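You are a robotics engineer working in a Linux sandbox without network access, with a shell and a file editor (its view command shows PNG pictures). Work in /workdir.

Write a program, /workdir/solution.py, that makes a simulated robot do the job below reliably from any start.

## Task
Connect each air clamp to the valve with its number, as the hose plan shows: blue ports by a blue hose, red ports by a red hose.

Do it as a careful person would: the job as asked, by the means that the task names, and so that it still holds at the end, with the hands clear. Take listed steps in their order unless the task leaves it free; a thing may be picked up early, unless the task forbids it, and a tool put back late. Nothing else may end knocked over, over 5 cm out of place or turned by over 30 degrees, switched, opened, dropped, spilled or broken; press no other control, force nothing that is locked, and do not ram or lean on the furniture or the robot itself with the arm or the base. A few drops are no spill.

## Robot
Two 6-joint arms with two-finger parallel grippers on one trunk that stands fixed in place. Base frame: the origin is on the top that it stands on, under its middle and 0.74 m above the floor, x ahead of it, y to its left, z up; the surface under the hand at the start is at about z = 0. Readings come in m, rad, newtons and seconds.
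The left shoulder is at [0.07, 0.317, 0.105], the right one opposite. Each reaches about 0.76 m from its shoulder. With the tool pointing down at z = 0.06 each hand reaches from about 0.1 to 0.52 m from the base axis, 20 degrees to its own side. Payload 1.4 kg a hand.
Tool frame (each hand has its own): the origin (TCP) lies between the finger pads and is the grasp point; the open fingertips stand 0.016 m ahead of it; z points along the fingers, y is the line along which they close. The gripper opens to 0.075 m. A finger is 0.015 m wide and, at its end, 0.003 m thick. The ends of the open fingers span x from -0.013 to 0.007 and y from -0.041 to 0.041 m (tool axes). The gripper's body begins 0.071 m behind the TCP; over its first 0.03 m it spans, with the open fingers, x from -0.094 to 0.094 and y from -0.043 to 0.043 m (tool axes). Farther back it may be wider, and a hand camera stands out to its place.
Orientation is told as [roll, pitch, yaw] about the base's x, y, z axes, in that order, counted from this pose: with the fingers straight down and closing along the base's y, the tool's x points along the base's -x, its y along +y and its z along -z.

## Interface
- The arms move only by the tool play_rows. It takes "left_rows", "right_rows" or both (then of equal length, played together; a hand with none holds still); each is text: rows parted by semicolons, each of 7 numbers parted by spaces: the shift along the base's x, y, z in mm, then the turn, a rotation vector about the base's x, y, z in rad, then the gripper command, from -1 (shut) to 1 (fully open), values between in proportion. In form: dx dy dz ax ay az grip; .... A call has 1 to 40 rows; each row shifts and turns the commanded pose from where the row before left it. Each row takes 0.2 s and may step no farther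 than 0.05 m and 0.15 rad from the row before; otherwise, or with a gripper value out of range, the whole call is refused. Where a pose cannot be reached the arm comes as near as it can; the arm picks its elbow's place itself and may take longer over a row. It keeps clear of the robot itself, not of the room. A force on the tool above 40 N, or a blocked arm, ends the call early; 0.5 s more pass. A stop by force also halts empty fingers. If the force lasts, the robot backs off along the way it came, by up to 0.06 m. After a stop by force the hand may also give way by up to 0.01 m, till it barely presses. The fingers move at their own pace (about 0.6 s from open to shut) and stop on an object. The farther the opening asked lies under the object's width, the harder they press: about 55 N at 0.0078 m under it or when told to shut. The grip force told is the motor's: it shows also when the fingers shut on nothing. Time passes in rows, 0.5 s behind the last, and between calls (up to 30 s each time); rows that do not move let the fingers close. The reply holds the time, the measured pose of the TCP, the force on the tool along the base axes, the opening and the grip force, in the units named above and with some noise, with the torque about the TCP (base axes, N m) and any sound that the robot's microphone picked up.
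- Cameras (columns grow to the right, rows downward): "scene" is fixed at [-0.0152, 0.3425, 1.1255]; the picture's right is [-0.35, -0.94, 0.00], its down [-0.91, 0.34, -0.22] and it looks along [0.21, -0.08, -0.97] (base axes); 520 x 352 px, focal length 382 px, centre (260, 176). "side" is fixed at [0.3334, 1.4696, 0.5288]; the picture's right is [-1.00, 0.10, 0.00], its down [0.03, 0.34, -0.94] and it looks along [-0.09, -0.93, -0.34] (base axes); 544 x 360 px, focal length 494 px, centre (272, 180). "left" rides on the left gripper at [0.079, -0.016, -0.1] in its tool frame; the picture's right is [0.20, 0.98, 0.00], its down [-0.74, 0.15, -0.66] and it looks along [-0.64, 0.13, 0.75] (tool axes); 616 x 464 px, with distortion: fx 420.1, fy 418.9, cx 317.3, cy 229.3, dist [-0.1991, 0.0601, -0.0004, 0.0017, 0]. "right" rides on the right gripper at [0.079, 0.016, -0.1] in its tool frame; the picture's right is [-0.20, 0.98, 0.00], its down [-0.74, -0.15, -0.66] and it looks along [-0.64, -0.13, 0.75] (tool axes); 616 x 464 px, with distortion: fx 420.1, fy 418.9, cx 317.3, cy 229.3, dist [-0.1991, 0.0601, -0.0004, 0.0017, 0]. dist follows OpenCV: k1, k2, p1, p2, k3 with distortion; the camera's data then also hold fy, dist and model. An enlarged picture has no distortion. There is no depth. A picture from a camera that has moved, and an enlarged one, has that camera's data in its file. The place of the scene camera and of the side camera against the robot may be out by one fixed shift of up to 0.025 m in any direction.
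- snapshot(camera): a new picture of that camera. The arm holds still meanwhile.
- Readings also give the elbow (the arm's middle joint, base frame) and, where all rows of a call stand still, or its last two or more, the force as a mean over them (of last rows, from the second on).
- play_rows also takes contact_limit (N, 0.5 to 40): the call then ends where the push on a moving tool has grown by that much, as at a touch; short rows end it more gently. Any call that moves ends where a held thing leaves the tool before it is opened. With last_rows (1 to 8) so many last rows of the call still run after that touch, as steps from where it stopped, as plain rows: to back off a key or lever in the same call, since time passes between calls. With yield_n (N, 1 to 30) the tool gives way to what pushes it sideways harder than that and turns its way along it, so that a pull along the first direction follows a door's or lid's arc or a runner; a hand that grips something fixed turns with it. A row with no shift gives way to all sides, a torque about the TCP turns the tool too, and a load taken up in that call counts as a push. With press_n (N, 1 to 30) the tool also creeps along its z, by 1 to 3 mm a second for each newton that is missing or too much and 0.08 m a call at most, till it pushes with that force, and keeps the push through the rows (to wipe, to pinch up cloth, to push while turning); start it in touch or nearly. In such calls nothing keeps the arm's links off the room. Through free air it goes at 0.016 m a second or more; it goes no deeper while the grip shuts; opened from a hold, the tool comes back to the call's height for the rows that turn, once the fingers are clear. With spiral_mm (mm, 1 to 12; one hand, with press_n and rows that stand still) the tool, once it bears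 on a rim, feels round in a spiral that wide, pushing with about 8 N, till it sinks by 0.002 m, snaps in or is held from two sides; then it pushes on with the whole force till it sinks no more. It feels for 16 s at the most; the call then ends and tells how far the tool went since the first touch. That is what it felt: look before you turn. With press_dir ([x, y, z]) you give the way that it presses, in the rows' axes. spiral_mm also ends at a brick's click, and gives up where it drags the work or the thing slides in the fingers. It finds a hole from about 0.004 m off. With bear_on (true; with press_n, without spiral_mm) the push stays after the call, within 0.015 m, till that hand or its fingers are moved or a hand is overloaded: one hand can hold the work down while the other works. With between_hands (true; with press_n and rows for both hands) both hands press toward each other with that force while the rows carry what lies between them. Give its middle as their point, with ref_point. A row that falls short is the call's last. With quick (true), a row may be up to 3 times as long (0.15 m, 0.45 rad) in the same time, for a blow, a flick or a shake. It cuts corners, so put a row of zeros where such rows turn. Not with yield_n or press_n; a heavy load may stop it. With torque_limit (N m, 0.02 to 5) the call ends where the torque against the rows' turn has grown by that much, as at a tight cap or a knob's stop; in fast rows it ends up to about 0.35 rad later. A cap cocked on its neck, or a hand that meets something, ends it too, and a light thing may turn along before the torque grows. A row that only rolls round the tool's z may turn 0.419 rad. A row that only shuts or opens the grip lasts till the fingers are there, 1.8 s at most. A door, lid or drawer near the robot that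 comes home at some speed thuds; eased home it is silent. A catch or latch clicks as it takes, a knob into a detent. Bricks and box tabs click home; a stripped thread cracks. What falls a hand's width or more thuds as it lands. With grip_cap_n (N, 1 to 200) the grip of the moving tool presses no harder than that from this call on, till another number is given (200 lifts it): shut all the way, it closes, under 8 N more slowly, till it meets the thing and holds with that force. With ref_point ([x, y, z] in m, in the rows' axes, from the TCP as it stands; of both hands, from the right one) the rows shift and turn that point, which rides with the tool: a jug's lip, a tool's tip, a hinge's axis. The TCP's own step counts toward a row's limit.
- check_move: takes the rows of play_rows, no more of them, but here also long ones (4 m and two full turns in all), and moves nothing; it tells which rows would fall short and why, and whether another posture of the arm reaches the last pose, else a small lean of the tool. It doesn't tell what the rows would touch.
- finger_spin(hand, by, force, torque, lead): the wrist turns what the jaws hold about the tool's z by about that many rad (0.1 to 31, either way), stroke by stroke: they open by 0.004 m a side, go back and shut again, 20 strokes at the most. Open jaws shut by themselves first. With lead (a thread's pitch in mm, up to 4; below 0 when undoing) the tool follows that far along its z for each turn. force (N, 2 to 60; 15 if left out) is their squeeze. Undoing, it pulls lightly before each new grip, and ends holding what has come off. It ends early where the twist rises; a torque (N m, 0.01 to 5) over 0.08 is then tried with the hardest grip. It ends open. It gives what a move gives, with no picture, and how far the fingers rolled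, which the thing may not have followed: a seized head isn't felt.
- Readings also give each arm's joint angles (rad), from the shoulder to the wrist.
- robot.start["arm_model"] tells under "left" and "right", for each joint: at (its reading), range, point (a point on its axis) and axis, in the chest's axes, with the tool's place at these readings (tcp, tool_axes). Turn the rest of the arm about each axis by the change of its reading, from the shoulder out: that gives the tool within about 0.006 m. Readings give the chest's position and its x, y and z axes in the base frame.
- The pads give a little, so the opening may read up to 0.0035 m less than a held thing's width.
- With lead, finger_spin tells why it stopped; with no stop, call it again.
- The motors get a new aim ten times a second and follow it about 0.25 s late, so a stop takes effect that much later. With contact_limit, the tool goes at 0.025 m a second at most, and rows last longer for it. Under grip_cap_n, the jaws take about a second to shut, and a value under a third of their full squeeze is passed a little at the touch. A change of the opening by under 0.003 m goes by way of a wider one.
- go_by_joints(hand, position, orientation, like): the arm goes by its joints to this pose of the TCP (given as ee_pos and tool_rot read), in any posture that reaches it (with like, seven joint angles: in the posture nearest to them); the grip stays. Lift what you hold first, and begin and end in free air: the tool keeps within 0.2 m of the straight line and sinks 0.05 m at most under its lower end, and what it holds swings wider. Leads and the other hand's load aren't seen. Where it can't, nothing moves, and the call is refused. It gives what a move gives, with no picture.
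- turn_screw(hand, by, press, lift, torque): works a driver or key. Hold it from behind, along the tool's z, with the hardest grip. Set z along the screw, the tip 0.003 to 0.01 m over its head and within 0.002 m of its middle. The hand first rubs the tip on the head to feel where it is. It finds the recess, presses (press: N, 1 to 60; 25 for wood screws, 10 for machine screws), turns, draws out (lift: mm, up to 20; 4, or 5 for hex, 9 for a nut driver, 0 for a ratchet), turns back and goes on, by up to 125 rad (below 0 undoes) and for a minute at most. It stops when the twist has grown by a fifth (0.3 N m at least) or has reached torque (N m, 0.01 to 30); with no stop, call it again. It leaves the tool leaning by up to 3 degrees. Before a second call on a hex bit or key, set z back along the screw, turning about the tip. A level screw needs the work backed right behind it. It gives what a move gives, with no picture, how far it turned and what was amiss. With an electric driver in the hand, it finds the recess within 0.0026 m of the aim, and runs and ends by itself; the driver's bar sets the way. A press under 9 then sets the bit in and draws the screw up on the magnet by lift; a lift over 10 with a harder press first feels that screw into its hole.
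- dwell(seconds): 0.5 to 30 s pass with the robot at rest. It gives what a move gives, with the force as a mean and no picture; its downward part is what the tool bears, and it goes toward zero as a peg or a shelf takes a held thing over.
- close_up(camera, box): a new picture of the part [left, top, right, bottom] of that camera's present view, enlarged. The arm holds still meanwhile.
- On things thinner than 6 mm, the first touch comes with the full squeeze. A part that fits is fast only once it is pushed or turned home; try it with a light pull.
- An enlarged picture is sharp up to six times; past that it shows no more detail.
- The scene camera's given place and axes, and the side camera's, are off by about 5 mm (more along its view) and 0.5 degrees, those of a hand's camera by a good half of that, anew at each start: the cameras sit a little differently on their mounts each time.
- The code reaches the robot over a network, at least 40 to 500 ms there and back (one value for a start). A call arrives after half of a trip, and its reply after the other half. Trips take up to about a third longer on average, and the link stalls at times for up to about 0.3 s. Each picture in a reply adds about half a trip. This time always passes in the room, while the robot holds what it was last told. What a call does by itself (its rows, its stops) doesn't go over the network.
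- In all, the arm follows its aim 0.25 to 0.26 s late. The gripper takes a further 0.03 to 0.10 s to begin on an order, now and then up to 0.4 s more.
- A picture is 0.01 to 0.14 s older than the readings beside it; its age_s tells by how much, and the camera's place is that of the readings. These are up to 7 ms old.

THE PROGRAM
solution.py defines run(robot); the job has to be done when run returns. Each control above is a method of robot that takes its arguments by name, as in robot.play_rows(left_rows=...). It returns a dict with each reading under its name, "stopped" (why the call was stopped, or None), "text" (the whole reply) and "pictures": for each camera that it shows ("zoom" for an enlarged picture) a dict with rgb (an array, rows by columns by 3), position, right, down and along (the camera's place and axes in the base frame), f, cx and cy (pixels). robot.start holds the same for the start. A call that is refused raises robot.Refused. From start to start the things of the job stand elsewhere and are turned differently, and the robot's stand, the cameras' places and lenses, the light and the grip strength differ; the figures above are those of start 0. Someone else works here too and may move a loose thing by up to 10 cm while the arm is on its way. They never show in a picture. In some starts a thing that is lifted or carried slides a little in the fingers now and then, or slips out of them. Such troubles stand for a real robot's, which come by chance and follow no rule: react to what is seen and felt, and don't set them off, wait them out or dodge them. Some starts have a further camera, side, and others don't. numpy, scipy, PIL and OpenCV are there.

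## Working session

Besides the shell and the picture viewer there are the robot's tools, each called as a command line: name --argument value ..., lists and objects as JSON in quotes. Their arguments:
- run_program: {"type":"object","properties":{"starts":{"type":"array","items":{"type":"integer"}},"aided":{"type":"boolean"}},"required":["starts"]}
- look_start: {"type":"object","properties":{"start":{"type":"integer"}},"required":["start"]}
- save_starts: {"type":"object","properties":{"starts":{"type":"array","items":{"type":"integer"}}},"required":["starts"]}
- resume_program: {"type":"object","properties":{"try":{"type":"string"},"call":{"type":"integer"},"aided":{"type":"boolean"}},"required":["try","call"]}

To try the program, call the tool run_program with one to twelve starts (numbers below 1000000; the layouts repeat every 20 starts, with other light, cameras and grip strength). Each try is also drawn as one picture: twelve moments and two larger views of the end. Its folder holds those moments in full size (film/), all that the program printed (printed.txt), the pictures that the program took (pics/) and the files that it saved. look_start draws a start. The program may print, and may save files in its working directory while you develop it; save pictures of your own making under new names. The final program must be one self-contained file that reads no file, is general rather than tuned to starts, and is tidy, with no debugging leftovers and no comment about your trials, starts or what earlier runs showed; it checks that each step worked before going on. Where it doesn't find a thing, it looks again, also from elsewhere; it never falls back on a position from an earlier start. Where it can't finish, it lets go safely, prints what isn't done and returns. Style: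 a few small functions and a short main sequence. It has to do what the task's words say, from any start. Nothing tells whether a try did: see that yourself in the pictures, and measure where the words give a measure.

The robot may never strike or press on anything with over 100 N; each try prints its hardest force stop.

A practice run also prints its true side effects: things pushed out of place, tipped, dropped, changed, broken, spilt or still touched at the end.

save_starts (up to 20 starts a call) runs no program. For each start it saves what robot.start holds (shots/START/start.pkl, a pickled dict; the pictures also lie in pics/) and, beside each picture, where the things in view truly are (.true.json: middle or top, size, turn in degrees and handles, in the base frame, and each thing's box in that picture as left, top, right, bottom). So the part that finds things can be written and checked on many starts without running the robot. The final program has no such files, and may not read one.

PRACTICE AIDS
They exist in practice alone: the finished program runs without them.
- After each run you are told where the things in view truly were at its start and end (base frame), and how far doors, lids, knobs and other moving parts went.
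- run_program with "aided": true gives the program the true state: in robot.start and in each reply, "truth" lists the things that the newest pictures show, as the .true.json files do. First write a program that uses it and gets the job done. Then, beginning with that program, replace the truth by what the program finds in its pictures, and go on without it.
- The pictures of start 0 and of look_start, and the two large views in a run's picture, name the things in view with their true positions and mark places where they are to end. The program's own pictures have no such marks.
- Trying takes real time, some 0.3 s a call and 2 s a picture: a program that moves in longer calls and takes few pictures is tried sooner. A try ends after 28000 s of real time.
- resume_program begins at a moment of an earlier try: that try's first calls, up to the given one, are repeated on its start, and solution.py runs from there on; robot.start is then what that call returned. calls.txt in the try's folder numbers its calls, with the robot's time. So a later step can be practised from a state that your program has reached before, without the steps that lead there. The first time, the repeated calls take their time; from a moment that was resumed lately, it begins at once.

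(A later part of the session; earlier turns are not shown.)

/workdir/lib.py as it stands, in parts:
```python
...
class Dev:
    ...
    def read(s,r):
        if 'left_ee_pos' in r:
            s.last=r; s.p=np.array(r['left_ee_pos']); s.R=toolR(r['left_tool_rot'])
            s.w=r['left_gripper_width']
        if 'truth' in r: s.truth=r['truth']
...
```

```bash
cd /workdir; awk '$1>=236 && $1<=254' runs/041_start212/log.txt | cut -c1-190 | sed 's/stopped in row.*wa//'; grep -h "pop" runs/041*/log.txt | cut -c1-330; python3 - <<'E'
import glob,re,numpy as np
rows=[]
for run in sorted(glob.glob('/workdir/runs/041*')):
    L=open(run+'/log.txt').read().split('\n'); snap=False
    for i,l in enumerate(L):
        w=l.split()
        if len(w)<3: continue
        if w[2] in('before','====='): snap=False
        if 'snap' in l: snap=True
        if w[2]=='standing':
            v=[float(x) for x in re.findall(r'\[([^\]]*)\]',l)[0].split()]; rows.append((run[-3:],w[0],''.join(w[3:6]),v[2],float(w[-1]),snap))
for r in rows:
    if r[3]>1.0 or r[4]<0.45 or not r[5]: print(r)
print(len(rows))
E
```

```text
 236  356.0    . 1 p [ 32.1 233.   33.9] h337 b33 F [-1.3, -1.4, -1.1] M [0.04, -0.01, -0.02] w28.0 g0 {'contact_limit': 15}  
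 237  357.7    . 1 p [ 32.1 230.9  17.8] h337 b33 F [-0.2, -0.9, -0.9] M [-0.03, -0.01, -0.02] w28.0 g0 {'contact_limit': 6} stopped in row 1 (left hand): the force on the tool changed by as
 237  357.7 touch [ 0.12 -1.55  0.6 ] 17.78 skew 20 lean 33 tilt 0
 238  358.7    . 1 p [ 32.6 231.   17.9] h337 b33 F [-1.0, -1.2, -0.1] M [-0.02, -0.05, 0.04] w14.2 g57 {'grip_cap_n': 200}  
 239  359.9    . 3 p [ 32.6 230.7  56.1] h337 b33 F [-0.2, -0.6, -1.5] M [0.01, -0.06, 0.04] w14.2 g57   
 240  359.9 held [ 0.9  0.4 13.4] phi 58 was 58 support 0.83 
 241  368.2    . 35 p [102.9  25.6 121.8] h190 b-53 F [1.6, 0.6, 0.7] M [-0.02, 0.01, 0.0] w14.1 g57   
 242  369.8    . 5 p [135.9  31.1  95.6] h190 b-52 F [-0.3, -0.3, 0.8] M [0.01, 0.02, 0.07] w14.1 g57   
 243  370.6    . 1 p [137.7  30.2  96.5] h190 b-53 F [-1.7, 0.3, -0.4] M [-0.03, -0.01, 0.0] w14.1 g57   
 244  370.6 held [ 0.7  0.6 13.8] phi 58 was 58 support 0.91 
 244  370.6 ring ('valve', 2, 'red') h-170 b-53 [0.23 0.12 0.66] 0.67
 245  372.1    . 1 p [136.1  30.1  91.1] h190 b-52 F [-0.6, -0.4, 0.5] M [0.05, 0.04, 0.0] w14.1 g56   
 246  372.9    . 1 p [136.   30.6  89.2] h190 b-52 F [0.7, -0.1, 0.9] M [0.0, 0.0, 0.0] w14.1 g57   
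 246  372.9 before [-0.5   0.59  5.71] tilt 5 soft 15
 247  374.0    . 3 p [135.6  30.4  81.6] h190 b-53 F [-0.2, -0.5, 0.5] M [0.02, 0.05, 0.01] w14.1 g57   
 247  374.0 near [-0.08  0.45 -1.86]
 248  376.5    . 9 p [135.2  30.8  76.9] h190 b-52 F [2.8, -0.7, 5.3] M [0.01, -0.04, 0.03] w14.1 g57   
 248  376.5 caught [ 0.21  0.91 -6.57]
 249  377.9    . 4 p [134.2  29.9  71.5] h190 b-52 F [-4.1, 0.8, 12.1] M [-0.01, -0.1, 0.0] w14.1 g57   
 249  377.9 press 9 [  1.3   0.2 -12. ]
 250  380.6    . 11 p [128.7  29.6  57.4] h190 b-51 F [-3.7, 0.7, 22.0] M [-0.06, -0.18, 0.0] w14.1 g57   heard: snap
 250  380.6 press 16 0 0 [  6.8   0.8 -26.1] {'snap'}
 251  382.0    . 4 p [135.3  30.8  69.7] h190 b-53 F [-4.0, 0.2, 3.2] M [-0.03, -0.11, -0.01] w14.1 g57   
 252  383.9    . 1 p [135.4  31.3  70.2] h190 b-53 F [-0.4, -1.0, 0.0] M [0.01, -0.02, 0.0] w26.0 g0 {'grip_cap_n': 200}  
 253  385.0    . 3 p [ 99.5  22.6 100.8] h190 b-54 F [2.0, 0.2, 0.3] M [-0.01, 0.01, 0.01] w26.0 g0   
 254  385.0 standing ('valve', 2, 'red') [-1.4   0.69  2.69] 0.49
 254  385.0 ===== ('clamp', 2, 'blue')
 527  826.0    . 18 p [ 87.2 -74.9 130.2] h140 b-37 F [1.4, -0.7, 1.3] M [0.04, 0.03, -0.01] w12.5 g55   heard: pop
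 535  836.6 press 16 0 0 [  5.2  -2.1 -22. ] {'pop'}
 536  838.1 press 21 0 0 [  6.4  -2.1 -23.9] {'pop'}
 537  839.4 press 24 -2 0 [  0.7  -1.3 -13.5] {'pop'}
 557  865.5 press 16 0 0 [  5.6  -2.3 -20.7] {'pop'}
 558  866.9 press 21 0 0 [  7.2  -1.2 -24.6] {'pop'}
 559  868.2 press 24 -2 0 [  8.7  -1.4 -26.6] {'pop', 'snap'}
 459  910.6    . 21 p [-56.  272.4  35. ] h242 b7 F [5.1, -8.3, 5.8] M [-0.15, 0.04, 0.05] w3.8 g7   heard: pop
 937 1904.8    . 13 p [-64.  272.7  24. ] h110 b-5 F [3.6, -6.4, 4.3] M [-0.12, 0.02, 0.11] w3.5 g7   heard: pop
 461  705.4    . 14 p [ 115.6 -255.8  203.8] h55 b3 F [-0.4, 1.5, -0.7] M [-0.06, 0.0, 0.02] w74.7 g0   left hand out of reach, approached as far as the arm can: row 11 (row 11: joint 4 at its end (1 is at the shoulder); short by 0.008 m and 0. | heard: pop
 520  781.0 press 16 0 0 [  2.7  -6.7 -20.6] {'snap', 'pop'}
 515  815.2    . 20 p [ -88.7 -120.5  126.1] h90 b-54 F [0.3, -0.4, -0.1] M [-0.01, 0.01, -0.08] w13.7 g53   heard: pop
 529  833.2 press 16 0 0 [  2.   -4.9 -18.5] {'pop', 'snap'}
 244  424.1    . 10 p [ -6.4 105.6 134.1] h236 b-36 F [1.1, -1.2, 0.3] M [0.0, 0.05, 0.0] w12.5 g53   heard: pop
 252  436.5 press 16 0 0 [  5.3   4.1 -18.3] {'pop'}
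 253  438.0 press 21 0 0 [  6.1   4.3 -19.7] {'pop'}
 254  439.3 press 24 -2 0 [  7.6   4.7 -21. ] {'pop'}
 255  440.9 press 24 2 3 [  0.2   2.7 -12.8] {'pop'}
 312  519.2 press 16 0 0 [  2.4   2.7 -17.9] {'pop', 'snap'}
('210', '125', "('valve',1,'blue')", -1.74, 0.08, False)
('210', '530', "('valve',4,'blue')", -3.26, 0.03, False)
('211', '244', "('clamp',2,'blue')", 1.7, 0.53, True)
('211', '449', "('valve',4,'blue')", -2.82, 0.08, False)
('211', '480', "('valve',4,'blue')", 1.49, 0.55, True)
('211', '489', "('valve',4,'blue')", 1.66, 0.57, True)
('211', '498', "('valve',4,'blue')", 1.58, 0.53, True)
('211', '513', "('valve',4,'blue')", 1.42, 0.4, False)
('211', '563', "('valve',4,'blue')", 0.99, 0.32, True)
('211', '683', "('clamp',3,'blue')", 0.4, 0.37, True)
('211', '738', "('valve',3,'blue')", -0.03, 0.42, True)
('212', '98', "('clamp',1,'blue')", -2.27, 0.06, False)
('212', '254', "('valve',2,'red')", 2.69, 0.49, True)
('212', '347', "('valve',2,'blue')", -2.9, 0.05, False)
('212', '426', "('valve',2,'blue')", -2.98, 0.06, False)
('212', '827', "('valve',3,'red')", -0.04, 0.35, True)
('212', '862', "('clamp',3,'blue')", -2.0, 0.06, False)
('212', '919', "('valve',3,'blue')", 1.42, 0.65, False)
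('214', '274', "('clamp',2,'blue')", 1.19, 0.53, True)
('214', '316', "('valve',2,'blue')", 0.18, 0.36, True)
('214', '655', "('valve',3,'red')", -3.4, 0.07, False)
('215', '227', "('valve',2,'red')", -0.39, 0.39, True)
('215', '599', "('clamp',3,'blue')", 0.53, 0.42, True)
('216', '274', "('clamp',2,'blue')", -2.54, 0.05, False)
('216', '442', "('valve',2,'blue')", -2.85, 0.06, False)
('216', '663', "('valve',1,'blue')", -3.69, 0.08, False)
('216', '766', "('valve',1,'blue')", -2.62, 0.06, False)
('216', '829', "('valve',1,'blue')", -2.57, 0.04, False)
('216', '863', "('valve',2,'blue')", -2.62, 0.05, False)
('217', '160', "('valve',1,'blue')", -0.88, 0.43, True)
('218', '213', "('clamp',2,'red')", -0.08, 0.42, True)
('218', '387', "('valve',2,'blue')", 1.24, 0.42, True)
('219', '309', "('valve',2,'blue')", -0.91, 0.41, True)
('219', '346', "('clamp',4,'red')", 0.08, 0.42, True)
('219', '561', "('valve',3,'red')", 1.86, 0.13, True)
('219', '621', "('valve',3,'blue')", 1.19, 0.41, True)
('222', '250', "('clamp',2,'blue')", 1.41, 0.55, True)
('222', '702', "('clamp',4,'red')", -3.19, 0.07, False)
('222', '823', "('clamp',3,'blue')", 0.44, 0.41, True)
('222', '864', "('valve',3,'blue')", 3.53, 0.4, True)
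('226', '197', "('clamp',1,'blue')", 2.3, 0.62, True)
('226', '207', "('clamp',1,'blue')", 1.72, 0.59, True)
('226', '216', "('clamp',1,'blue')", 1.38, 0.59, True)
('226', '230', "('clamp',1,'blue')", 1.6, 0.51, False)
('226', '316', "('clamp',1,'blue')", -0.7, 0.37, True)
('226', '994', "('clamp',3,'blue')", -2.6, 0.05, False)
('226', '1055', "('clamp',3,'blue')", -1.02, 0.39, True)
196
```

```bash
cd /workdir && cat build.sh && wc -l src/* && cat src/a_core.py
```

```text
#!/bin/bash
# build.sh [final]
cd /workdir
cat src/*.py > prog.py
if [ "$1" = final ]; then grep -v '#D$' prog.py > solution.py
else (echo "import sys; sys.path.insert(0,'/workdir')"; echo "from ${1:-prog} import run") > solution.py; fi
python3 -c "import prog"
  355 src/a_core.py
  111 src/b_calib.py
  167 src/c_plugs.py
  434 src/d_steps.py
  101 src/z_main.py
 1168 total
"""Connects the four air clamps to their valves, with the left arm and its hand camera.

A lying plug is taken with the fingers leaning toward its tip. Leaning the other way, they hold it
upright and push it into its port till it clicks. Places are in the fixture's frame: the origin is on the
table under its middle, x points to the valves. Lengths are in metres, angles in radians.
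"""
from collections import namedtuple
from functools import lru_cache

import cv2
import numpy as np
from scipy import ndimage
from scipy.optimize import least_squares
from scipy.spatial.transform import Rotation
import dev  #D

X, Y, UP = np.eye(3)
DEG = np.pi / 180

# The fixture: its ports and its solids (x range, |y| range, top).
TOP = 0.044
PORTS = {}
for n, (clamp_x, clamp_side) in enumerate([(0.01, 1), (-0.09, 1), (-0.09, -1), (0.01, -1)], 1):
    for tone, valve_x, clamp_y in (("blue", 0.111, 0.127), ("red", 0.144, 0.16)):
        PORTS["valve", n, tone] = np.array([valve_x, (2.5 - n) * 0.064, TOP])
        PORTS["clamp", n, tone] = np.array([clamp_x, clamp_side * clamp_y, TOP])
SOLIDS = [(-0.15, 0.17, 0, 0.19, 0.012), (-0.135, 0.055, 0, 0.065, 0.032), (0.074, 0.158, 0, 0.12, TOP),
          (-0.019, 0.034, 0.073, 0.179, TOP), (-0.119, -0.065, 0.073, 0.179, TOP),
          (0.012, 0.028, 0.04, 0.097, 0.062), (-0.088, -0.072, 0.04, 0.097, 0.062)]

# A plug: half the length and the radius of its sleeve, the length and radius of its nut, its tip from the
# sleeve's middle, how deep that goes into a port, and the height of its axis when it lies.
SLEEVE, SLEEVE_R, NUT, NUT_R, TIP, DEPTH, REST = 0.01, 0.0066, 0.007, 0.0078, 0.03, 0.0125, 0.0075

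# The hand, in tool axes: the middle of the pads, the open fingertips, and points on its hull.
PAD, CORNERS = np.array([0, 0, 0.01]), np.array([(x, y, 0.0157) for x in (-0.008, 0.007) for y in (-0.012, 0.012)])
STIFFNESS = np.array([200, 180, 180, 14, 15, 15])
FINGERTIPS = np.array([[0.007, -0.0392, 0.0157], [0.007, 0.0392, 0.0157]])
HULL = np.array([np.linspace((x0, y * w0 + off, z0), (x1, y * w1 + off, z1), 5) for y in (-1, 0, 1) for x0, w0, z0, x1, w1, z1, off in [
    (-0.018, 0.007, 0, -0.094, 0.036, -0.05, 0), (0.007, 0.006, -0.005, 0.012, 0.029, -0.055, 0),
    (0.02, 0.043, -0.071, 0.035, 0.035, -0.19, 0), (-0.09, 0.043, -0.08, -0.04, 0.035, -0.19, 0),
    (0.04, 0.004, -0.12, 0.094, 0.011, -0.097, -0.016), (0.094, 0.011, -0.097, 0.11, 0.011, -0.11, -0.016)]]).reshape(-1, 3)
SPREAD = np.sign(HULL * Y) * (HULL[:, 2:] > -0.06)

# The robot's mast, in the base frame: the x of its foot, and how that changes with height.
MAST = 0.035, -0.33

# The ports in the order of work, and places on one side of the fixture at which to look for hoses.
ORDER = [(kind, n, colour) for n in (1, 2, 4, 3) for colour in ("red", "blue") for kind in ("clamp", "valve")]
LOOKOUTS = np.array([(0.02, 0.26), (0.15, 0.26), (-0.16, 0.22), (-0.05, 0.12), (0.12, 0.1), (0.2, 0.38), (0, 0.42), (-0.2, 0.36)])

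# A hose is traced in strides; it is between these numbers of them long.
STRIDE, STRIDES = 0.008, (44, 56)

# The best heading of the hand at each port (degrees), and the level at which it comes there.
HEADING = {"clamp": {1: 235, 2: 250, 3: 90, 4: 125}, "valve": {1: 225, 2: 190, 3: 170, 4: 135}}
LEVEL = {"clamp": 0.15, "valve": 0.2}
LEAN = 33 * DEG
PAINT, BRASS = False, True
Plug = namedtuple("Plug", "colour centre axis")


class Failed(Exception):
    """A step did not work."""


def unit(v):
    return v / np.linalg.norm(v, axis=-1, keepdims=True)


def dot(a, b):
    return (a * b).sum(-1)


def wrap(angle):
    return (angle + np.pi) % (2 * np.pi) - np.pi


def azimuth(v):
    return np.arctan2(v[..., 1], v[..., 0])


def turn(axis, angle=1.0):
    return Rotation.from_rotvec(np.asarray(angle)[..., None] * axis).as_matrix()


def attitude(heading, lean=0.0, tilt=0.0):
    """Tool axes with the camera's side toward heading, the fingers leaning that way and tilted across it."""
    heading, lean, tilt = np.broadcast_arrays(heading, lean, tilt)
    return turn(UP, heading - np.pi) @ turn(X, tilt) @ turn(Y, lean) @ np.diag([-1.0, 1, -1])


def height(points, margin=0.0):
    """How high the fixture and the hose plan behind it stand at these places."""
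    x, y = points[..., 0], np.abs(points[..., 1])
    top = np.clip(1.3 * (x + margin - 0.18), 0, 0.23) * (y < 0.215 + margin)
    for x0, x1, y0, y1, z in SOLIDS:
        top = np.maximum(top, z * ((x > x0 - margin) & (x < x1 + margin) & (y > y0 - margin) & (y < y1 + margin)))
    return top


@lru_cache(maxsize=2)
def relief(filled, margin):
    """A map of those heights and of the plugs that stand in the filled ports, in millimetre cells."""
    places = np.mgrid[-0.25:0.4:0.001, -0.25:0.25:0.001].transpose(1, 2, 0)
    plugs = [0.09 * (np.linalg.norm(places - PORTS[key][:2], axis=-1) < 0.006 + margin) for key in filled]
    return np.max([height(places, margin), *plugs], 0).T.astype(np.float32)


def clearance(p, R, filled, margin, opening):
    """The least height of the hand's hull over the fixture and its plugs."""
    hull = p[:, None] + (HULL + np.asarray(opening)[..., None, None] / 2 * SPREAD) @ R.transpose(0, 2, 1)
    return (hull[..., 2] - sample(relief(frozenset(filled), margin), np.round(1000 * hull[..., :2] + 250))).min(-1)


def sample(image, pixels, outside=0):
    return cv2.remap(image, pixels.astype(np.float32), None, cv2.INTER_LINEAR, borderValue=outside)


def reading(reply):
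    return np.array(reply["left_ee_pos"]), Rotation.from_euler("xyz", reply["left_tool_rot"]).as_matrix() * [-1, 1, -1]


class Chain:
    """Closed-form kinematics of the left arm, in the base frame."""

    def __init__(self, start):
        model, chest = start["arm_model"]["left"], np.array(start["chest position"])
        self.at, self.range, point, axis = (np.delete(model[k], 2, 0) for k in ("at", "range", "point", "axis"))
        self.point, self.axis = P, A = point + chest, unit(axis)
        self.tcp, self.R = model["tcp"] + chest, Rotation.from_matrix(np.transpose(model["tool_axes"])).as_matrix()
        wrist = P[4] + A[4] * dot(P[5] - P[4], A[4])
        self.wrist = (wrist - self.tcp) @ self.R
        self.link = dot(P[3] - wrist, A[4]), dot(P[3] - wrist, np.cross(A[4], A[3]))
        self.lengths = np.linalg.norm(P[2] - P[1]), np.linalg.norm(P[3] - P[2])
        self.zero = np.zeros(6)
        self.zero = self.at - self.joints(self.tcp, self.R)

    def joints(self, p, R):
        """Joint angles for tool poses."""
        wrist, x, z = p + R @ self.wrist, R[..., 0], R[..., 2]
        out = unit((wrist - self.point[0]) * [1, 1, 0])
        side = np.cross(UP, out)
        yaw_axis = unit(np.cross(z, side))
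        forearm_end = wrist + self.link[0] * yaw_axis + self.link[1] * np.cross(yaw_axis, side)
        r = dot(forearm_end - self.point[0], out) - np.linalg.norm((self.point[1] - self.point[0])[:2])
        h, (a, b) = forearm_end[..., 2] - self.point[1, 2], self.lengths
        elbow = np.arccos(np.clip((r * r + h * h - a * a - b * b) / (2 * a * b), -1, 1))
        upper = np.arctan2(r, h) - np.arctan2(b * np.sin(elbow), a + b * np.cos(elbow))
        return self.zero + np.stack([azimuth(out) * self.axis[0, 2], upper, elbow,
                                     np.arctan2(-yaw_axis[..., 2], dot(yaw_axis, out)) - upper - elbow,
                                     np.arcsin(dot(z, side).clip(-1, 1)),
                                     np.arctan2(dot(np.cross(z, yaw_axis), x), -dot(yaw_axis, x))], -1)

    def pose(self, q):
        p, R = self.tcp, self.R
        for i in range(5, -1, -1):
            T = turn(self.axis[i], q[..., i] - self.at[i])
            p, R = self.point[i] + (T @ (p - self.point[i])[..., None])[..., 0], T @ R
        return p, R


class View:
    """A picture of the hand camera, with the camera's place and axes."""

    def __init__(self, picture, eye, axes):
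        self.picture, self.rgb, self.eye, self.axes = picture, picture["rgb"], eye, axes
        self.focal = np.array([picture["f"], picture.get("fy", picture["f"])])
        self.centre = np.array([picture["cx"], picture["cy"]])

    def project(self, points):
        local = (points - self.eye) @ self.axes
        xy = (local[..., :2] / np.maximum(local[..., 2:], 1e-3)).clip(-2, 2)
        k1, k2, p1, p2 = self.picture.get("dist", np.zeros(4))[:4]
        r2, shear = dot(xy, xy)[..., None], np.array([p2, p1])
        return (xy * (1 + k1 * r2 + k2 * r2 * r2 + 2 * dot(xy, shear)[..., None]) + r2 * shear) * self.focal + self.centre

    def patch(self, middle, half, step, across=X, down=Y):
        """The picture laid on a square in space: its colours and the places that they belong to."""
        s = np.arange(-half, half + step / 2, step)
        places = middle + s[None, :, None] * across + s[:, None, None] * down
        return sample(self.rgb, self.project(places)), places

    def along_ray(self, point, z):
        """The place at height z that is seen in line with point."""
        return self.eye + (point - self.eye) * (z - self.eye[2]) / (point[2] - self.eye[2])


class Arm:
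    """The left arm. Its errors are six joint offsets, its camera's turn and shift, and the fixture's place and turn."""

    def __init__(self, robot):
        self.robot, self.chain, self.errors, self.gain = robot, Chain(robot.start), np.zeros(16), np.ones(3, np.float32)
        self.rings, self.tips, self.opening, self.held, self.filled, self.loose = [], None, 0.075, None, set(), []
        self.heard, self.aim, self.dice = set(), None, np.random.default_rng(0)
        self.unhidden = np.ones(robot.start["pictures"]["left"]["rgb"].shape[:2], np.float32)
        p, R = reading(robot.start)
        self.camera = camera = robot.start["pictures"]["left"]
        self.mount = (camera["position"] - p) @ R, R.T @ np.stack([camera[k] for k in ("right", "down", "along")], 1)
        self.note(robot.start)

    def note(self, reply):
        self.q, self.width = self.chain.joints(*reading(reply)), reply["left_gripper_width"]
        self.heard |= {sound for sound in ("snap", "pop") for line in reply["text"].split("\n") if "heard" in line and sound in line}
        return reply

    def pose(self, q=None, errors=None):
        """The tool's true place and axes."""
        q, errors = self.q if q is None else q, self.errors if errors is None else errors
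        (p, R), T = self.chain.pose(q + errors[:6]), turn(UP, errors[15])
        return (p - errors[12:15]) @ T, T.T @ R

    def joints(self, p, R):
        """Joint angles for true tool poses, and how far they keep from the joints' ends, full stretch, the arm's foot and the mast."""
        T, (low, high) = turn(UP, self.errors[15]), self.chain.range.T
        p, R = p @ T.T + self.errors[12:15], T @ R
        q = self.chain.joints(p, R) - self.errors[:6]
        aloof = [2 * (np.linalg.norm((part - post)[..., :2], axis=-1) - 0.105) for part in (p + R @ self.mount[0], p + R @ self.chain.wrist)
                 for post in (self.chain.point[0], (MAST[0] + MAST[1] * part[..., 2:]) * X)]
        return q, np.min([(q - low).min(-1), (high - q).min(-1), 0.5 * (q[..., 2] - 0.45), *aloof], 0)

    @property
    def shoulder(self):
        return (self.chain.point[0] - self.errors[12:15]) @ turn(UP, self.errors[15])

    def posture(self, p, R, level=0.0):
        """Joint angles for the pose, raised to the level, with the fingers leaning outward as little as the arm needs."""
        rise, lean = (v.ravel() for v in np.meshgrid(np.linspace(max(level - p[2], 0), 0, 6), np.arange(50) * DEG))
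        side = np.cross(UP, unit((p - self.shoulder) * [1, 1, 0]))
        q, margin = self.joints(p + rise[:, None] * UP, turn(side, -lean) @ R)
        return q[np.argmin(lean - 20 * rise + 20 * np.maximum(0.04 - margin, 0))]

    def lens(self, errors=None):
        """The camera's true place and axes on the tool."""
        errors = self.errors if errors is None else errors
        return self.mount[0] + errors[9:12], turn(errors[6:9]) @ self.mount[1]

    def view(self, picture, q=None, errors=None):
        (p, R), (eye, axes) = self.pose(q, errors), self.lens(errors)
        return View(picture, p + R @ eye, R @ axes)

    def look(self, points=None):
        """A new picture, enlarged round the points if there are any."""
        if points is None:
            reply = self.robot.snapshot(camera="left")
        else:
            size, pixels = np.array(self.camera["rgb"].shape[1::-1]), self.view(self.camera).project(points)
            half = size / 2 * np.clip((np.ptp(pixels, axis=0) / size).max(), 1 / 4, 1)
            middle = np.clip((pixels.max(0) + pixels.min(0)) / 2, half, size - half)
            reply = self.robot.close_up(camera="left", box=[int(v) for v in (*(middle - half), *(middle + half))])
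        picture = reply["pictures"]["left" if points is None else "zoom"]
        dev.seen(self, reply)  #D
        return self.view(dict(picture, rgb=cv2.GaussianBlur(picture["rgb"] * self.gain, (0, 0), 0.8 if points is not None else 0.4)))

    def play(self, rows, **options):
        grip = self.opening / 0.0375 - 1
        text = ";".join(" ".join(f"{v:.4f}" for v in (*row, grip)) for row in rows)
        reply = self.note(self.robot.play_rows(left_rows=text, **options))
        dev.played(self, rows, options, reply)  #D
        if reply["stopped"] or "out of reach" in reply["text"]:
            self.aim = None
        if self.held and self.width < NUT_R:
            self.held = None
            raise Failed("the plug slipped out of the fingers")
        return reply

    def grip(self, opening, **options):
        self.opening, self.held = opening, None if opening else self.held
        return self.play(np.zeros((1, 6)), **options)

    def follow(self, stops, step=0.04, pushing=False, **options):
        """Goes by the joints through these postures. The last one stays the aim if the tool is pushing toward it."""
        path, self.aim = [self.q if self.aim is None else self.aim], stops[-1] if pushing else None
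        for q in stops:
            p, R = self.chain.pose(np.linspace(path[-1], q, 21))
            effort = max(np.linalg.norm(np.diff(p, axis=0), axis=1).max() / step,
                         Rotation.from_matrix(R[1:] @ R[:-1].transpose(0, 2, 1)).magnitude().max() / 0.14)
            path += list(np.linspace(path[-1], q, int(20 * effort) + 2)[1:])
        p, R = self.chain.pose(np.array(path))
        rows = np.c_[np.diff(p, axis=0) * 1000, Rotation.from_matrix(R[1:] @ R[:-1].transpose(0, 2, 1)).as_rotvec()]
        for first in range(0, len(rows), 40):
            reply = self.play(rows[first:first + 40], **options)
            if reply["stopped"]:
                break
        dev.followed(self, path, reply, pushing or None)  #D
        return reply

    def move(self, p, R, **options):
        return self.follow([self.posture(p, R)], **options)

    def shift(self, by, **options):
        p, R = self.pose()
        return self.move(p + by, R, **options)

    def touch_down(self, p, R):
        """Lowers the tool to a little under the pose, till it bears on something near it."""
        for limit in (6, 9, 12):
            if not self.move(p - 0.008 * UP, R, contact_limit=limit)["stopped"] or self.pose()[0][2] < p[2] + 0.004:
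                break

    def push(self, p, R, force, step=0.003):
        """Aims past the pose by as much as the soft joints give way under this force."""
        place, axes = self.pose(self.q + 1e-4 * np.eye(7, 6, -1))
        pads = place + axes @ PAD
        return self.follow([self.joints(p, R)[0] + (pads[1:] - pads[0]) @ force / 1e-4 / STIFFNESS], step, pushing=True)

    def settle(self, p, R, **options):
        """Goes to the pose, again and again while the soft joints leave the tool short of it."""
        for _ in range(4):
            if self.move(p, R, step=0.01, **options)["stopped"]:
                raise Failed("the hand met something")
            if np.linalg.norm(self.pose()[0] - p) < 0.0012:
                break

    def travel(self, p, R, level=0.19):
        """Goes up to the level, across, and down to the pose. If a hose catches it, it goes back and tries from a little aside."""
        start, axes = self.pose()
        for _ in range(3):
            stops = [self.posture(*self.pose(), level), self.posture(p, R, level), self.posture(p, R)]
            stopped = self.follow(stops, 0.04 if self.opening else 0.02)["stopped"]
            if not stopped and np.abs(self.q - stops[-1]).max() < 0.15:
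                return
            if stopped and np.linalg.norm((self.pose()[0] - start)[:2]) < 0.08:
                self.move(start + 0.015 * UP, axes, step=0.02)
                self.shift(0.04 * unit(self.dice.normal(size=3) * [1, 1, 0]) + 0.01 * UP, step=0.02)
            elif stopped:
                break
        raise Failed("the arm was stopped on its way")

    def strain(self, p, R, room=0.005, opening=0.014):
        """A cost for poses: small where arm and hand have room to spare, endless where they have none."""
        margin, (tight, wide) = self.joints(p, R)[1], (clearance(p, R, self.filled, beside, opening) > room for beside in (0.007, 0.013))
        return np.where((margin > 0.05) & tight, 0.02 / np.maximum(margin, 0.05) + 0.6 * ~wide, np.inf)

    def choose(self, p, R, cost, room=0.005, opening=0.014):
        """The cheapest of these poses that the arm can take with room round the hand, or None."""
        cost = cost + self.strain(p, R, room, opening)
        return (p[cost.argmin()], R[cost.argmin()]) if cost.min() < np.inf else None

    def look_at(self, points, distance, earlier=(), heading=None, lean=None):
        """Takes a picture of as many of the points as it can, from above and away from the earlier views, or with a wanted attitude."""
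        headings, leans, tilts, rays, nearer = np.mgrid[0:360:15, -30:41:10, -30:31:15, -11:-20:-8, 0:2].reshape(5, -1)
        headings, leans, tilts, rays = DEG * np.array([headings, leans, tilts, rays])
        R, (eye, axes) = attitude(headings, leans, tilts), self.lens()
        ways = (R @ axes @ np.c_[0 * rays, np.sin(rays), np.cos(rays)][..., None])[..., 0]
        eyes = (points.min(0) + points.max(0)) / 2 - (distance - 0.05 * nearer)[:, None] * ways
        p, shown = eyes - R @ eye, sample(self.unhidden, View(self.camera, eyes[:, None], R @ axes).project(points))
        cost = 2 * ways[:, 2] - 4 * shown.mean(1) - 0.5 * rays + 0.2 * nearer + 100 * np.maximum(0.17 - p[:, 2], 0) * (heading is None)
        cost += 0.25 * np.abs(self.joints(p, R)[0] - self.q).max(1) + sum(1.5 * np.exp(-dot(eyes - view.eye, eyes - view.eye) / 0.1 ** 2) for view in earlier)
        if heading is not None:
            cost += 5 * (np.abs(wrap(headings - heading)) + np.abs(leans - lean) + np.abs(tilts) + nearer) + 100 * np.maximum(0.12 - p[:, 2], 0)
        pose = self.choose(p, R, cost, 0.04)
        if pose:
            self.travel(*pose)
        return self.look()
```

```bash
cd /workdir && cat src/b_calib.py src/c_plugs.py
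```

```text
def tint(rgb, colour):
    """How blue, red or brassy the pixels are."""
    r, g, b = np.moveaxis(rgb, -1, 0)
    if colour == "blue":
        return (b - np.maximum(r, 0.9 * g)) / (b + 12)
    if colour == "red":
        return (r - np.maximum(g, b)) / (r + 12) - 0.1
    return np.minimum((g - b) / (g + 12), 1.3 * (g / (r + 1) - 0.45))


def find_rings(view, middle, half, colour, step=0.0005):
    """The coloured rings round the ports in a square of the picture, the clearest first."""
    rgb, places = view.patch(middle, half + 0.016, step)
    slope = np.gradient(cv2.GaussianBlur(tint(rgb, colour), (0, 0), 0.0005 / step), step * 1000)
    size = np.hypot(*slope)
    offset = np.mgrid[-0.016:0.016 + step / 2:step, -0.016:0.016 + step / 2:step]
    radius = np.hypot(*offset) + 1e-9
    rims = np.exp(-((radius - 0.0057) / 0.0008) ** 2) - np.exp(-((radius - 0.0115) / 0.0008) ** 2)
    score = sum(cv2.filter2D(s * size / (size ** 2 + 0.04 ** 2), -1, rims * o / radius / np.abs(rims).sum())
                for s, o in zip(slope, offset))
    peaks = np.argwhere(((score == ndimage.maximum_filter(score, 21)) & (score > 0.3))[1:-1, 1:-1]) + 1
    found = []
    for j, i in sorted(peaks, key=lambda peak: -score[tuple(peak)]):
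        a, b, c = np.array([score[j, i - 1:i + 2], score[j - 1:j + 2, i], np.full(3, 0)]).T
        found.append((places[j, i] + step / 2 * (a - c) / np.minimum(a - 2 * b + c, -1e-9), score[j, i]))
    return found


def clear_rings(view, middle):
    return [(colour, place) for colour in ("blue", "red")
            for place, score in find_rings(view, middle, 0.22, colour) if score > 0.5]


def match_rings(rings, shift=np.zeros(3), angle=0.0):
    """The ports that the rings belong to, if the fixture lies shifted and turned like this."""
    T = turn(UP, angle)
    return [(port, place) for (_, _, colour), port in PORTS.items() for seen, place in rings
            if seen == colour and np.linalg.norm(T @ port + shift - place) < 0.022]


def fit_errors(arm):
    """Fits the arm's errors to all the rings and fingertips that it has seen."""
    def misfit(errors):
        parts = [errors[:6] / 0.03, errors[6:9] / 0.006, errors[9:12] / 0.004, errors[14:15] / 0.005]
        parts += [(arm.view(arm.camera, q, errors).project(ports) - pixels).ravel() for q, ports, pixels in arm.rings]
        if arm.tips is not None:
            parts.append(3 * (View(arm.camera, *arm.lens(errors)).project(FINGERTIPS) - arm.tips).ravel())
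        return np.concatenate(parts)
    arm.errors = least_squares(misfit, arm.errors, loss="soft_l1", x_scale=0.01).x
    dev.log("errors", np.degrees(arm.errors[:9]), arm.errors[9:] * 1000, "rms", np.std(misfit(arm.errors)[13:]), [len(r[1]) for r in arm.rings])  #D


def learn(arm, view, matches):
    if len(matches) >= 3:
        ports, places = map(np.array, zip(*matches))
        arm.rings.append((arm.q, ports, view.project(places)))


def find_fixture(arm):
    """Looks round in front of the arm till it sees the pattern of the sixteen rings."""
    shoulder = arm.chain.point[0] * [1, 1, 0]
    for reach, bearing in ((0.3, -10), (0.3, -35), (0.3, 15), (0.42, -10), (0.35, -60), (0.35, 40)):
        middle = shoulder + turn(UP, bearing * DEG) @ [reach, 0, TOP]
        view = arm.look_at(middle[None], 0.38, heading=np.pi + bearing * DEG, lean=-20 * DEG)
        rings, guesses = clear_rings(view, middle), []
        for blue, red in ((a, b) for first, a in rings for second, b in rings if (first, second) == ("blue", "red")):
            for kind, n, colour in PORTS:
                if colour == "blue" and abs(np.linalg.norm(red - blue) - 0.033) < 0.006:
                    angle = wrap(azimuth(red - blue) - azimuth(PORTS[kind, n, "red"] - PORTS[kind, n, "blue"]))
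                    shift = blue - turn(UP, angle) @ PORTS[kind, n, "blue"]
                    guesses.append((match_rings(rings, shift, angle), [*shift, angle]))
        matches, place = max(guesses, key=lambda guess: len(guess[0]), default=([], None))
        if len(matches) >= 9:
            arm.errors[12:] = place
            learn(arm, view, matches)
            return view
    raise Failed("the fixture was not found")


def find_fingertips(arm, pictures):
    """The pixels of the open fingertips: they are what stays dark in all the pictures."""
    view, tips = View(dict(arm.camera, rgb=np.max(pictures, 0)), *arm.mount), []
    for tip in FINGERTIPS:
        rgb, places = view.patch(tip, 0.012, 0.0001, Y, unit(np.cross(Y, view.eye - tip)))
        grey = rgb.max(2)
        parts = ndimage.label(grey < np.percentile(grey, [5, 80]).mean())[0]
        finger = parts == np.bincount(parts[-1], parts[-1] > 0).argmax()
        top = np.argmax(finger.sum(1) >= 12)
        tips.append(view.project(places[top][finger[top + 10]].mean(0)))
    return np.array(tips)


def calibrate(arm):
    """Finds the fixture, the arm's errors, what the open fingers hide and the camera's colour cast."""
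    view = find_fixture(arm)
    pictures = [arm.camera["rgb"], view.rgb]
    for x, y, heading, lean in ((-0.03, 0.12, 270, 15), (-0.02, 0.1, 225, -20), (0.1, 0, 180, -20),
                                (-0.02, -0.1, 135, -20), (-0.03, -0.12, 90, 15)):
        fit_errors(arm)
        view = arm.look_at(np.array([[x, y, TOP]]), 0.25, heading=heading * DEG, lean=lean * DEG)
        learn(arm, view, match_rings(clear_rings(view, TOP * UP)))
        pictures.append(view.rgb)
    arm.tips = find_fingertips(arm, pictures)
    fit_errors(arm)
    brightest = np.max(pictures, 0).max(2)
    arm.unhidden = np.float32(cv2.blur(np.float32(brightest < np.percentile(brightest, [15, 70]).mean()), (15, 15)) < 0.3)
    grey = np.mean(pictures, 0)[brightest < np.percentile(brightest, 20)].mean(0)
    arm.gain = (grey[1] / grey * [1.06, 1, 0.92]).astype(np.float32)
    dev.log("gain", arm.gain, grey)  #D


def apart(a, b):
    return np.linalg.norm(a.centre - b.centre)


def likeness(view, colour, centres, axes):
    """How much the picture looks like a plug at each of these poses, from 0 to 1."""
    across = unit(np.cross(axes, view.eye - centres))
    frames = np.stack([across, np.cross(across, axes), axes], 1)

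    def seen(lengths, radius, angles):
        local = np.array([(radius * np.sin(a), radius * np.cos(a), z / 1000) for z in lengths for a in DEG * np.array(angles)])
        rgb = sample(view.rgb, view.project(centres[:, None] + local @ frames))
        painted, warm = ((tint(rgb, colour) - 0.1) / 0.15).clip(0, 1), (tint(rgb, "brass") / 0.1 - 1).clip(0, 1)
        return painted.mean(1), (warm * (1 - painted)).mean(1), ((1 - warm) * (1 - painted)).mean(1)
    sleeve, flanks = seen((-7, -3, 3, 7), SLEEVE_R, (-40, 0, 40))[0], 1 - seen((-6, 0, 6), 0.0095, (-90, 90))[0]
    nut, tip = seen((12.5, 15), NUT_R, (-45, -15, 15, 45))[1], seen((21, 24, 27), 0.003, (0,))[2]
    hose = seen((-21, -25), 0.002, (0,))[0]
    return sleeve * (0.3 + 0.7 * flanks) * (0.55 * nut + 0.3 * tip + 0.15 * hose)


def spot_plugs(view, middle, half, colour, least):
    """Rough poses of the plugs that lie in a square of the picture, the clearest first."""
    rgb, places = view.patch(middle, half, 0.001)
    thick, found = cv2.GaussianBlur((tint(rgb, colour) > 0.2).astype(np.float32), (0, 0), 4), []
    x, y, headings, slopes = np.mgrid[-0.003:0.004:0.003, -0.003:0.004:0.003, 0:2 * np.pi:10 * DEG, -0.6:0.4:0.3].reshape(4, -1)
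    axes = attitude(headings, np.pi / 2 + slopes)[:, :, 2]
    for place in places[(thick == ndimage.maximum_filter(thick, 9)) & (thick > 0.65) & (thick < 0.9999)]:
        ray = view.along_ray(place, np.arange(0.2, 0.006, -0.001)[:, None])
        centre = ray[np.argmax(ray[:, 2] < height(ray) + REST + 0.0005)]
        scores = likeness(view, colour, centre + np.c_[x, y, 0 * x], axes) - 0.2 * np.abs(slopes) - 10 * np.hypot(x, y)
        if scores.max() > least and centre[2] < 0.07:
            found.append((scores.max(), Plug(colour, centre, axes[scores.argmax()])))
    return [plug for _, plug in sorted(found, key=lambda item: -item[0])]


def edges(*groups):
    """Joins groups of edge points, each given as points, tangents, outward ways, material and visibility."""
    arrays = [np.broadcast_arrays(points, unit(tangents), unit(outward), material, shown)
              for points, tangents, outward, material, shown in groups]
    return [np.concatenate([group[i][group[4][..., 0]] for group in arrays]) for i in range(4)]


def ring_outline(eye):
    rim = turn(UP, np.arange(0, 360, 9) * DEG) @ X
    return edges((0.0115 * rim, np.cross(UP, rim), rim, PAINT, True), (0.0057 * rim, np.cross(UP, rim), -rim, PAINT, True))


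def plug_outline(eye, flanks=True):
    """A plug's edges as seen from eye, in its own axes (z to the tip)."""
    front, nut_end, steps = unit(eye * [1, 1, 0]), SLEEVE + NUT, np.linspace(-1, 1, 8)[:, None]
    sides, rim = np.cross(UP, [front, -front])[:, None], turn(UP, np.linspace(-1, 1, 13)) @ front
    faces = turn(UP, np.arange(6) * 60 * DEG)[:, None] @ X
    across, seen, ahead = np.cross(UP, faces), dot(faces, eye)[..., None] > 0.866 * NUT_R, eye[2] > nut_end
    hexagon, corners = NUT_R * (0.866 * faces + 0.4 * steps[::2] * across), NUT_R * (0.866 * faces - 0.5 * across)
    aside = np.abs(hexagon @ sides[0].T)
    return edges(
        (SLEEVE_R * (sides + 0.05 * front) + 0.008 * steps * UP, UP, sides, PAINT, flanks),
        (SLEEVE_R * rim + SLEEVE * UP, np.cross(UP, rim), UP, PAINT, not ahead),
        (0.0062 * rim * np.sign(eye[2] + SLEEVE) - SLEEVE * UP, np.cross(UP, rim), -UP, PAINT, True),
        (hexagon + SLEEVE * UP, across, UP, PAINT, seen & ahead & (aside < 0.9 * SLEEVE_R)),
        (hexagon + nut_end * UP, across, UP, BRASS, (seen != ahead) & (seen | (aside > 0.004))),
        (corners + (SLEEVE + NUT / 2 + 0.0025 * steps) * UP, UP, corners, BRASS, seen != np.roll(seen, 1, 0)))


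def held_outline(eye):
    return plug_outline(eye, flanks=False)


def find_edges(view, colour, points, tangents, outward, brassy, reach):
    """For each point of an outline, the nearest end of its colour in the picture: pixels, normals and whether there is one."""
    pixels = view.project(points)
    normals = unit(view.project(points + 1e-4 * tangents) - pixels)[:, ::-1] * [1, -1]
    normals *= np.sign(dot(normals, view.project(points + 1e-4 * outward) - pixels))[:, None]
    steps = np.arange(-reach - 4, reach + 4.1, 0.5)
    rgb = sample(view.rgb, pixels[:, None] + steps[:, None] * normals[:, None])
    inside = np.where(brassy[:, :1], (tint(rgb, "brass") - 0.28) / 0.1, (tint(rgb, colour) - 0.08) / 0.12).clip(0, 1)
    ending, contrast = inside[:, :-16] - inside[:, 16:], np.linalg.norm(rgb[:, 6:-10] - rgb[:, 10:-6], axis=-1)
    steps, merit = steps[8:-8], np.clip(2 * ending - 0.6, 0, 1) * np.sqrt(contrast + 1)
    rows, best = np.arange(len(points)), (merit / (1 + (steps / reach) ** 2)).argmax(1).clip(1, len(steps) - 2)
    a, b, c = (contrast[rows, best + k] for k in (-1, 0, 1))
    offsets = steps[best] + 0.25 * ((a - c) / np.minimum(a - 2 * b + c, -1e-6)).clip(-1, 1)
    return pixels + offsets[:, None] * normals, normals, merit[rows, best] > 0


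def align(view, colour, outline, centre, axes, prior):
    """Slides an outline onto the picture's edges. Gives the share of it that the picture bears out, its centre and its axes."""
    per_mm = view.focal[0] / np.linalg.norm(centre - view.eye) / 1000
    nudges = 0.01 * np.eye(7, 6, -1)
    for reach in (6, 4, 2.5, 1.5, 1, 0.6, 0.5):
        points, tangents, outward, material = outline((view.eye - centre) @ axes)
        seen, normals, found = find_edges(view, colour, centre + points @ axes.T, tangents @ axes.T, outward @ axes.T,
                                          material, max(2, round(reach * per_mm)))
        for _ in range(4):
            c, A = centre + nudges[:, :3] / 1000, turn(nudges[:, 3:], DEG) @ axes
            gaps = dot(view.project(c[:, None] + points @ A.transpose(0, 2, 1)) - seen, normals) / max(0.15 * reach * per_mm, 0.5)
            strain = prior(c, A[:, :, 2])
            misfit = np.c_[gaps * np.sqrt(found / (1 + gaps[0] ** 2)), strain, nudges / 10]
            change = np.linalg.lstsq((misfit[1:] - misfit[0]).T / 0.01, -misfit[0], rcond=None)[0]
            centre, axes = centre + change[:3] / 1000, turn(change[3:], DEG) @ axes
    dev.S["edges"] = seen[found]  #D
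    return ((found / (1 + (gaps[0] / 1.5) ** 2)).sum() - 0.5 * (strain[0] ** 2).sum()) / len(points), centre, axes


def fit_plug(view, guesses, outline, prior):
    """The exact pose of a plug, starting from rough ones, and the share of its outline that the picture bears out."""
    fits = []
    for colour, centre, axis in guesses:
        across = unit(np.cross(axis, view.eye - centre))
        fits += [align(view, colour, outline, centre, np.c_[across, np.cross(axis, across), axis] @ turn(UP, roll * DEG), prior)
                 for roll in (0, 15, 30, 45)]
    support, centre, axes = max(fits, key=lambda fit: fit[0])
    dev.drawfit(view, centre, axes, outline, support)  #D
    return Plug(colour, centre, axes[:, 2]), support


def fit_ring(view, key):
    """The exact place of a port, and the share of its ring that is in sight."""
    port = PORTS[key]
    rings = find_rings(view, port, 0.01, key[2]) or [(port, 0)]
    support, centre, axes = align(view, key[2], ring_outline, rings[0][0], np.eye(3),
                                  lambda c, a: np.c_[(c - port) / [0.005, 0.005, 0.002], a[:, :2] / 0.005])
    dev.drawfit(view, centre, axes, ring_outline, support, "ring")  #D
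    return centre, support


def hose_evidence(arm, views, colour):
    """A function that tells of points in how many of the pictures a hose is seen there, and in how many it is seen not to be."""
    gaps = [cv2.distanceTransform(np.uint8(tint(view.rgb, colour) < 0.2), cv2.DIST_L2, 3) for view in views]

    def evidence(points):
        shown, denied = 0, 0
        for view, gap in zip(views, gaps):
            pixels = view.project(points)
            match = np.exp(-(sample(gap, pixels, 99) * np.linalg.norm(points - view.eye, axis=-1) / view.focal[0] / 0.0025) ** 2)
            shown, denied = shown + match, denied + (1 - match) * sample(arm.unhidden, pixels)
        return shown, denied
    return evidence


def trace(arm, views, plug):
    """Follows a plug's hose through space. Gives its course, which points of it are sure, and the loose plug that it ends at."""
    evidence, arrivals = hose_evidence(arm, views, plug.colour), []
    ends = [other for other in arm.loose if other.colour == plug.colour and apart(other, plug) > 0.012]
    courses, ways, merits = (plug.centre - 0.012 * plug.axis)[None, None], -plug.axis[None], np.zeros(1)
    for strides in range(1, STRIDES[1]):
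        turned = unit(ways[:, None] + np.r_[np.zeros((1, 3)), arm.dice.normal(0, 0.3, (49, 3))])
        points = courses[:, -1:] + STRIDE * turned
        shown, denied = evidence(points)
        gains = merits[:, None] + np.interp(shown, [0, 1, 2, 3, 6], [0, 0.3, 1.3, 2, 3]) - 0.6 * denied - 3 * (1 - dot(turned, ways[:, None]))
        best = np.argsort(-gains.ravel())[:3000]
        firsts = np.unique(np.round(points.reshape(-1, 3)[best] / 0.003) @ [1, 1e3, 1e6], return_index=True)[1]
        old, new = np.divmod(best[np.sort(firsts)][:300], 50)
        ways, points = turned[old, new], points[old, new]
        retraced = (np.linalg.norm(courses[old, :-3] - points[:, None], axis=-1) < 0.008).any(1)
        courses = np.concatenate([courses[old], points[:, None]], 1)
        merits = gains[old, new] - 2 * retraced - 300 * np.maximum(height(points, -0.004) - 0.002 - points[:, 2], 0)
        if strides == STRIDES[0]:
            arrivals.append((-np.inf, courses[merits.argmax()], None))
        for end in ends if strides >= STRIDES[0] else ():
            there = (np.linalg.norm(points - end.centre, axis=1) < 0.009) & (ways @ end.axis > 0.6)
            arrivals += [(merit / strides, course, end) for merit, course in zip(merits[there], courses[there])]
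    merit, course, end = max(arrivals, key=lambda arrival: arrival[0])
    sure = evidence(course[None])[0][0] > 1.5
    dev.traced(arm, views, plug, course, evidence(course[None]), end, arrivals)  #D
    return course, sure, end if sure.mean() > 0.8 else None
```

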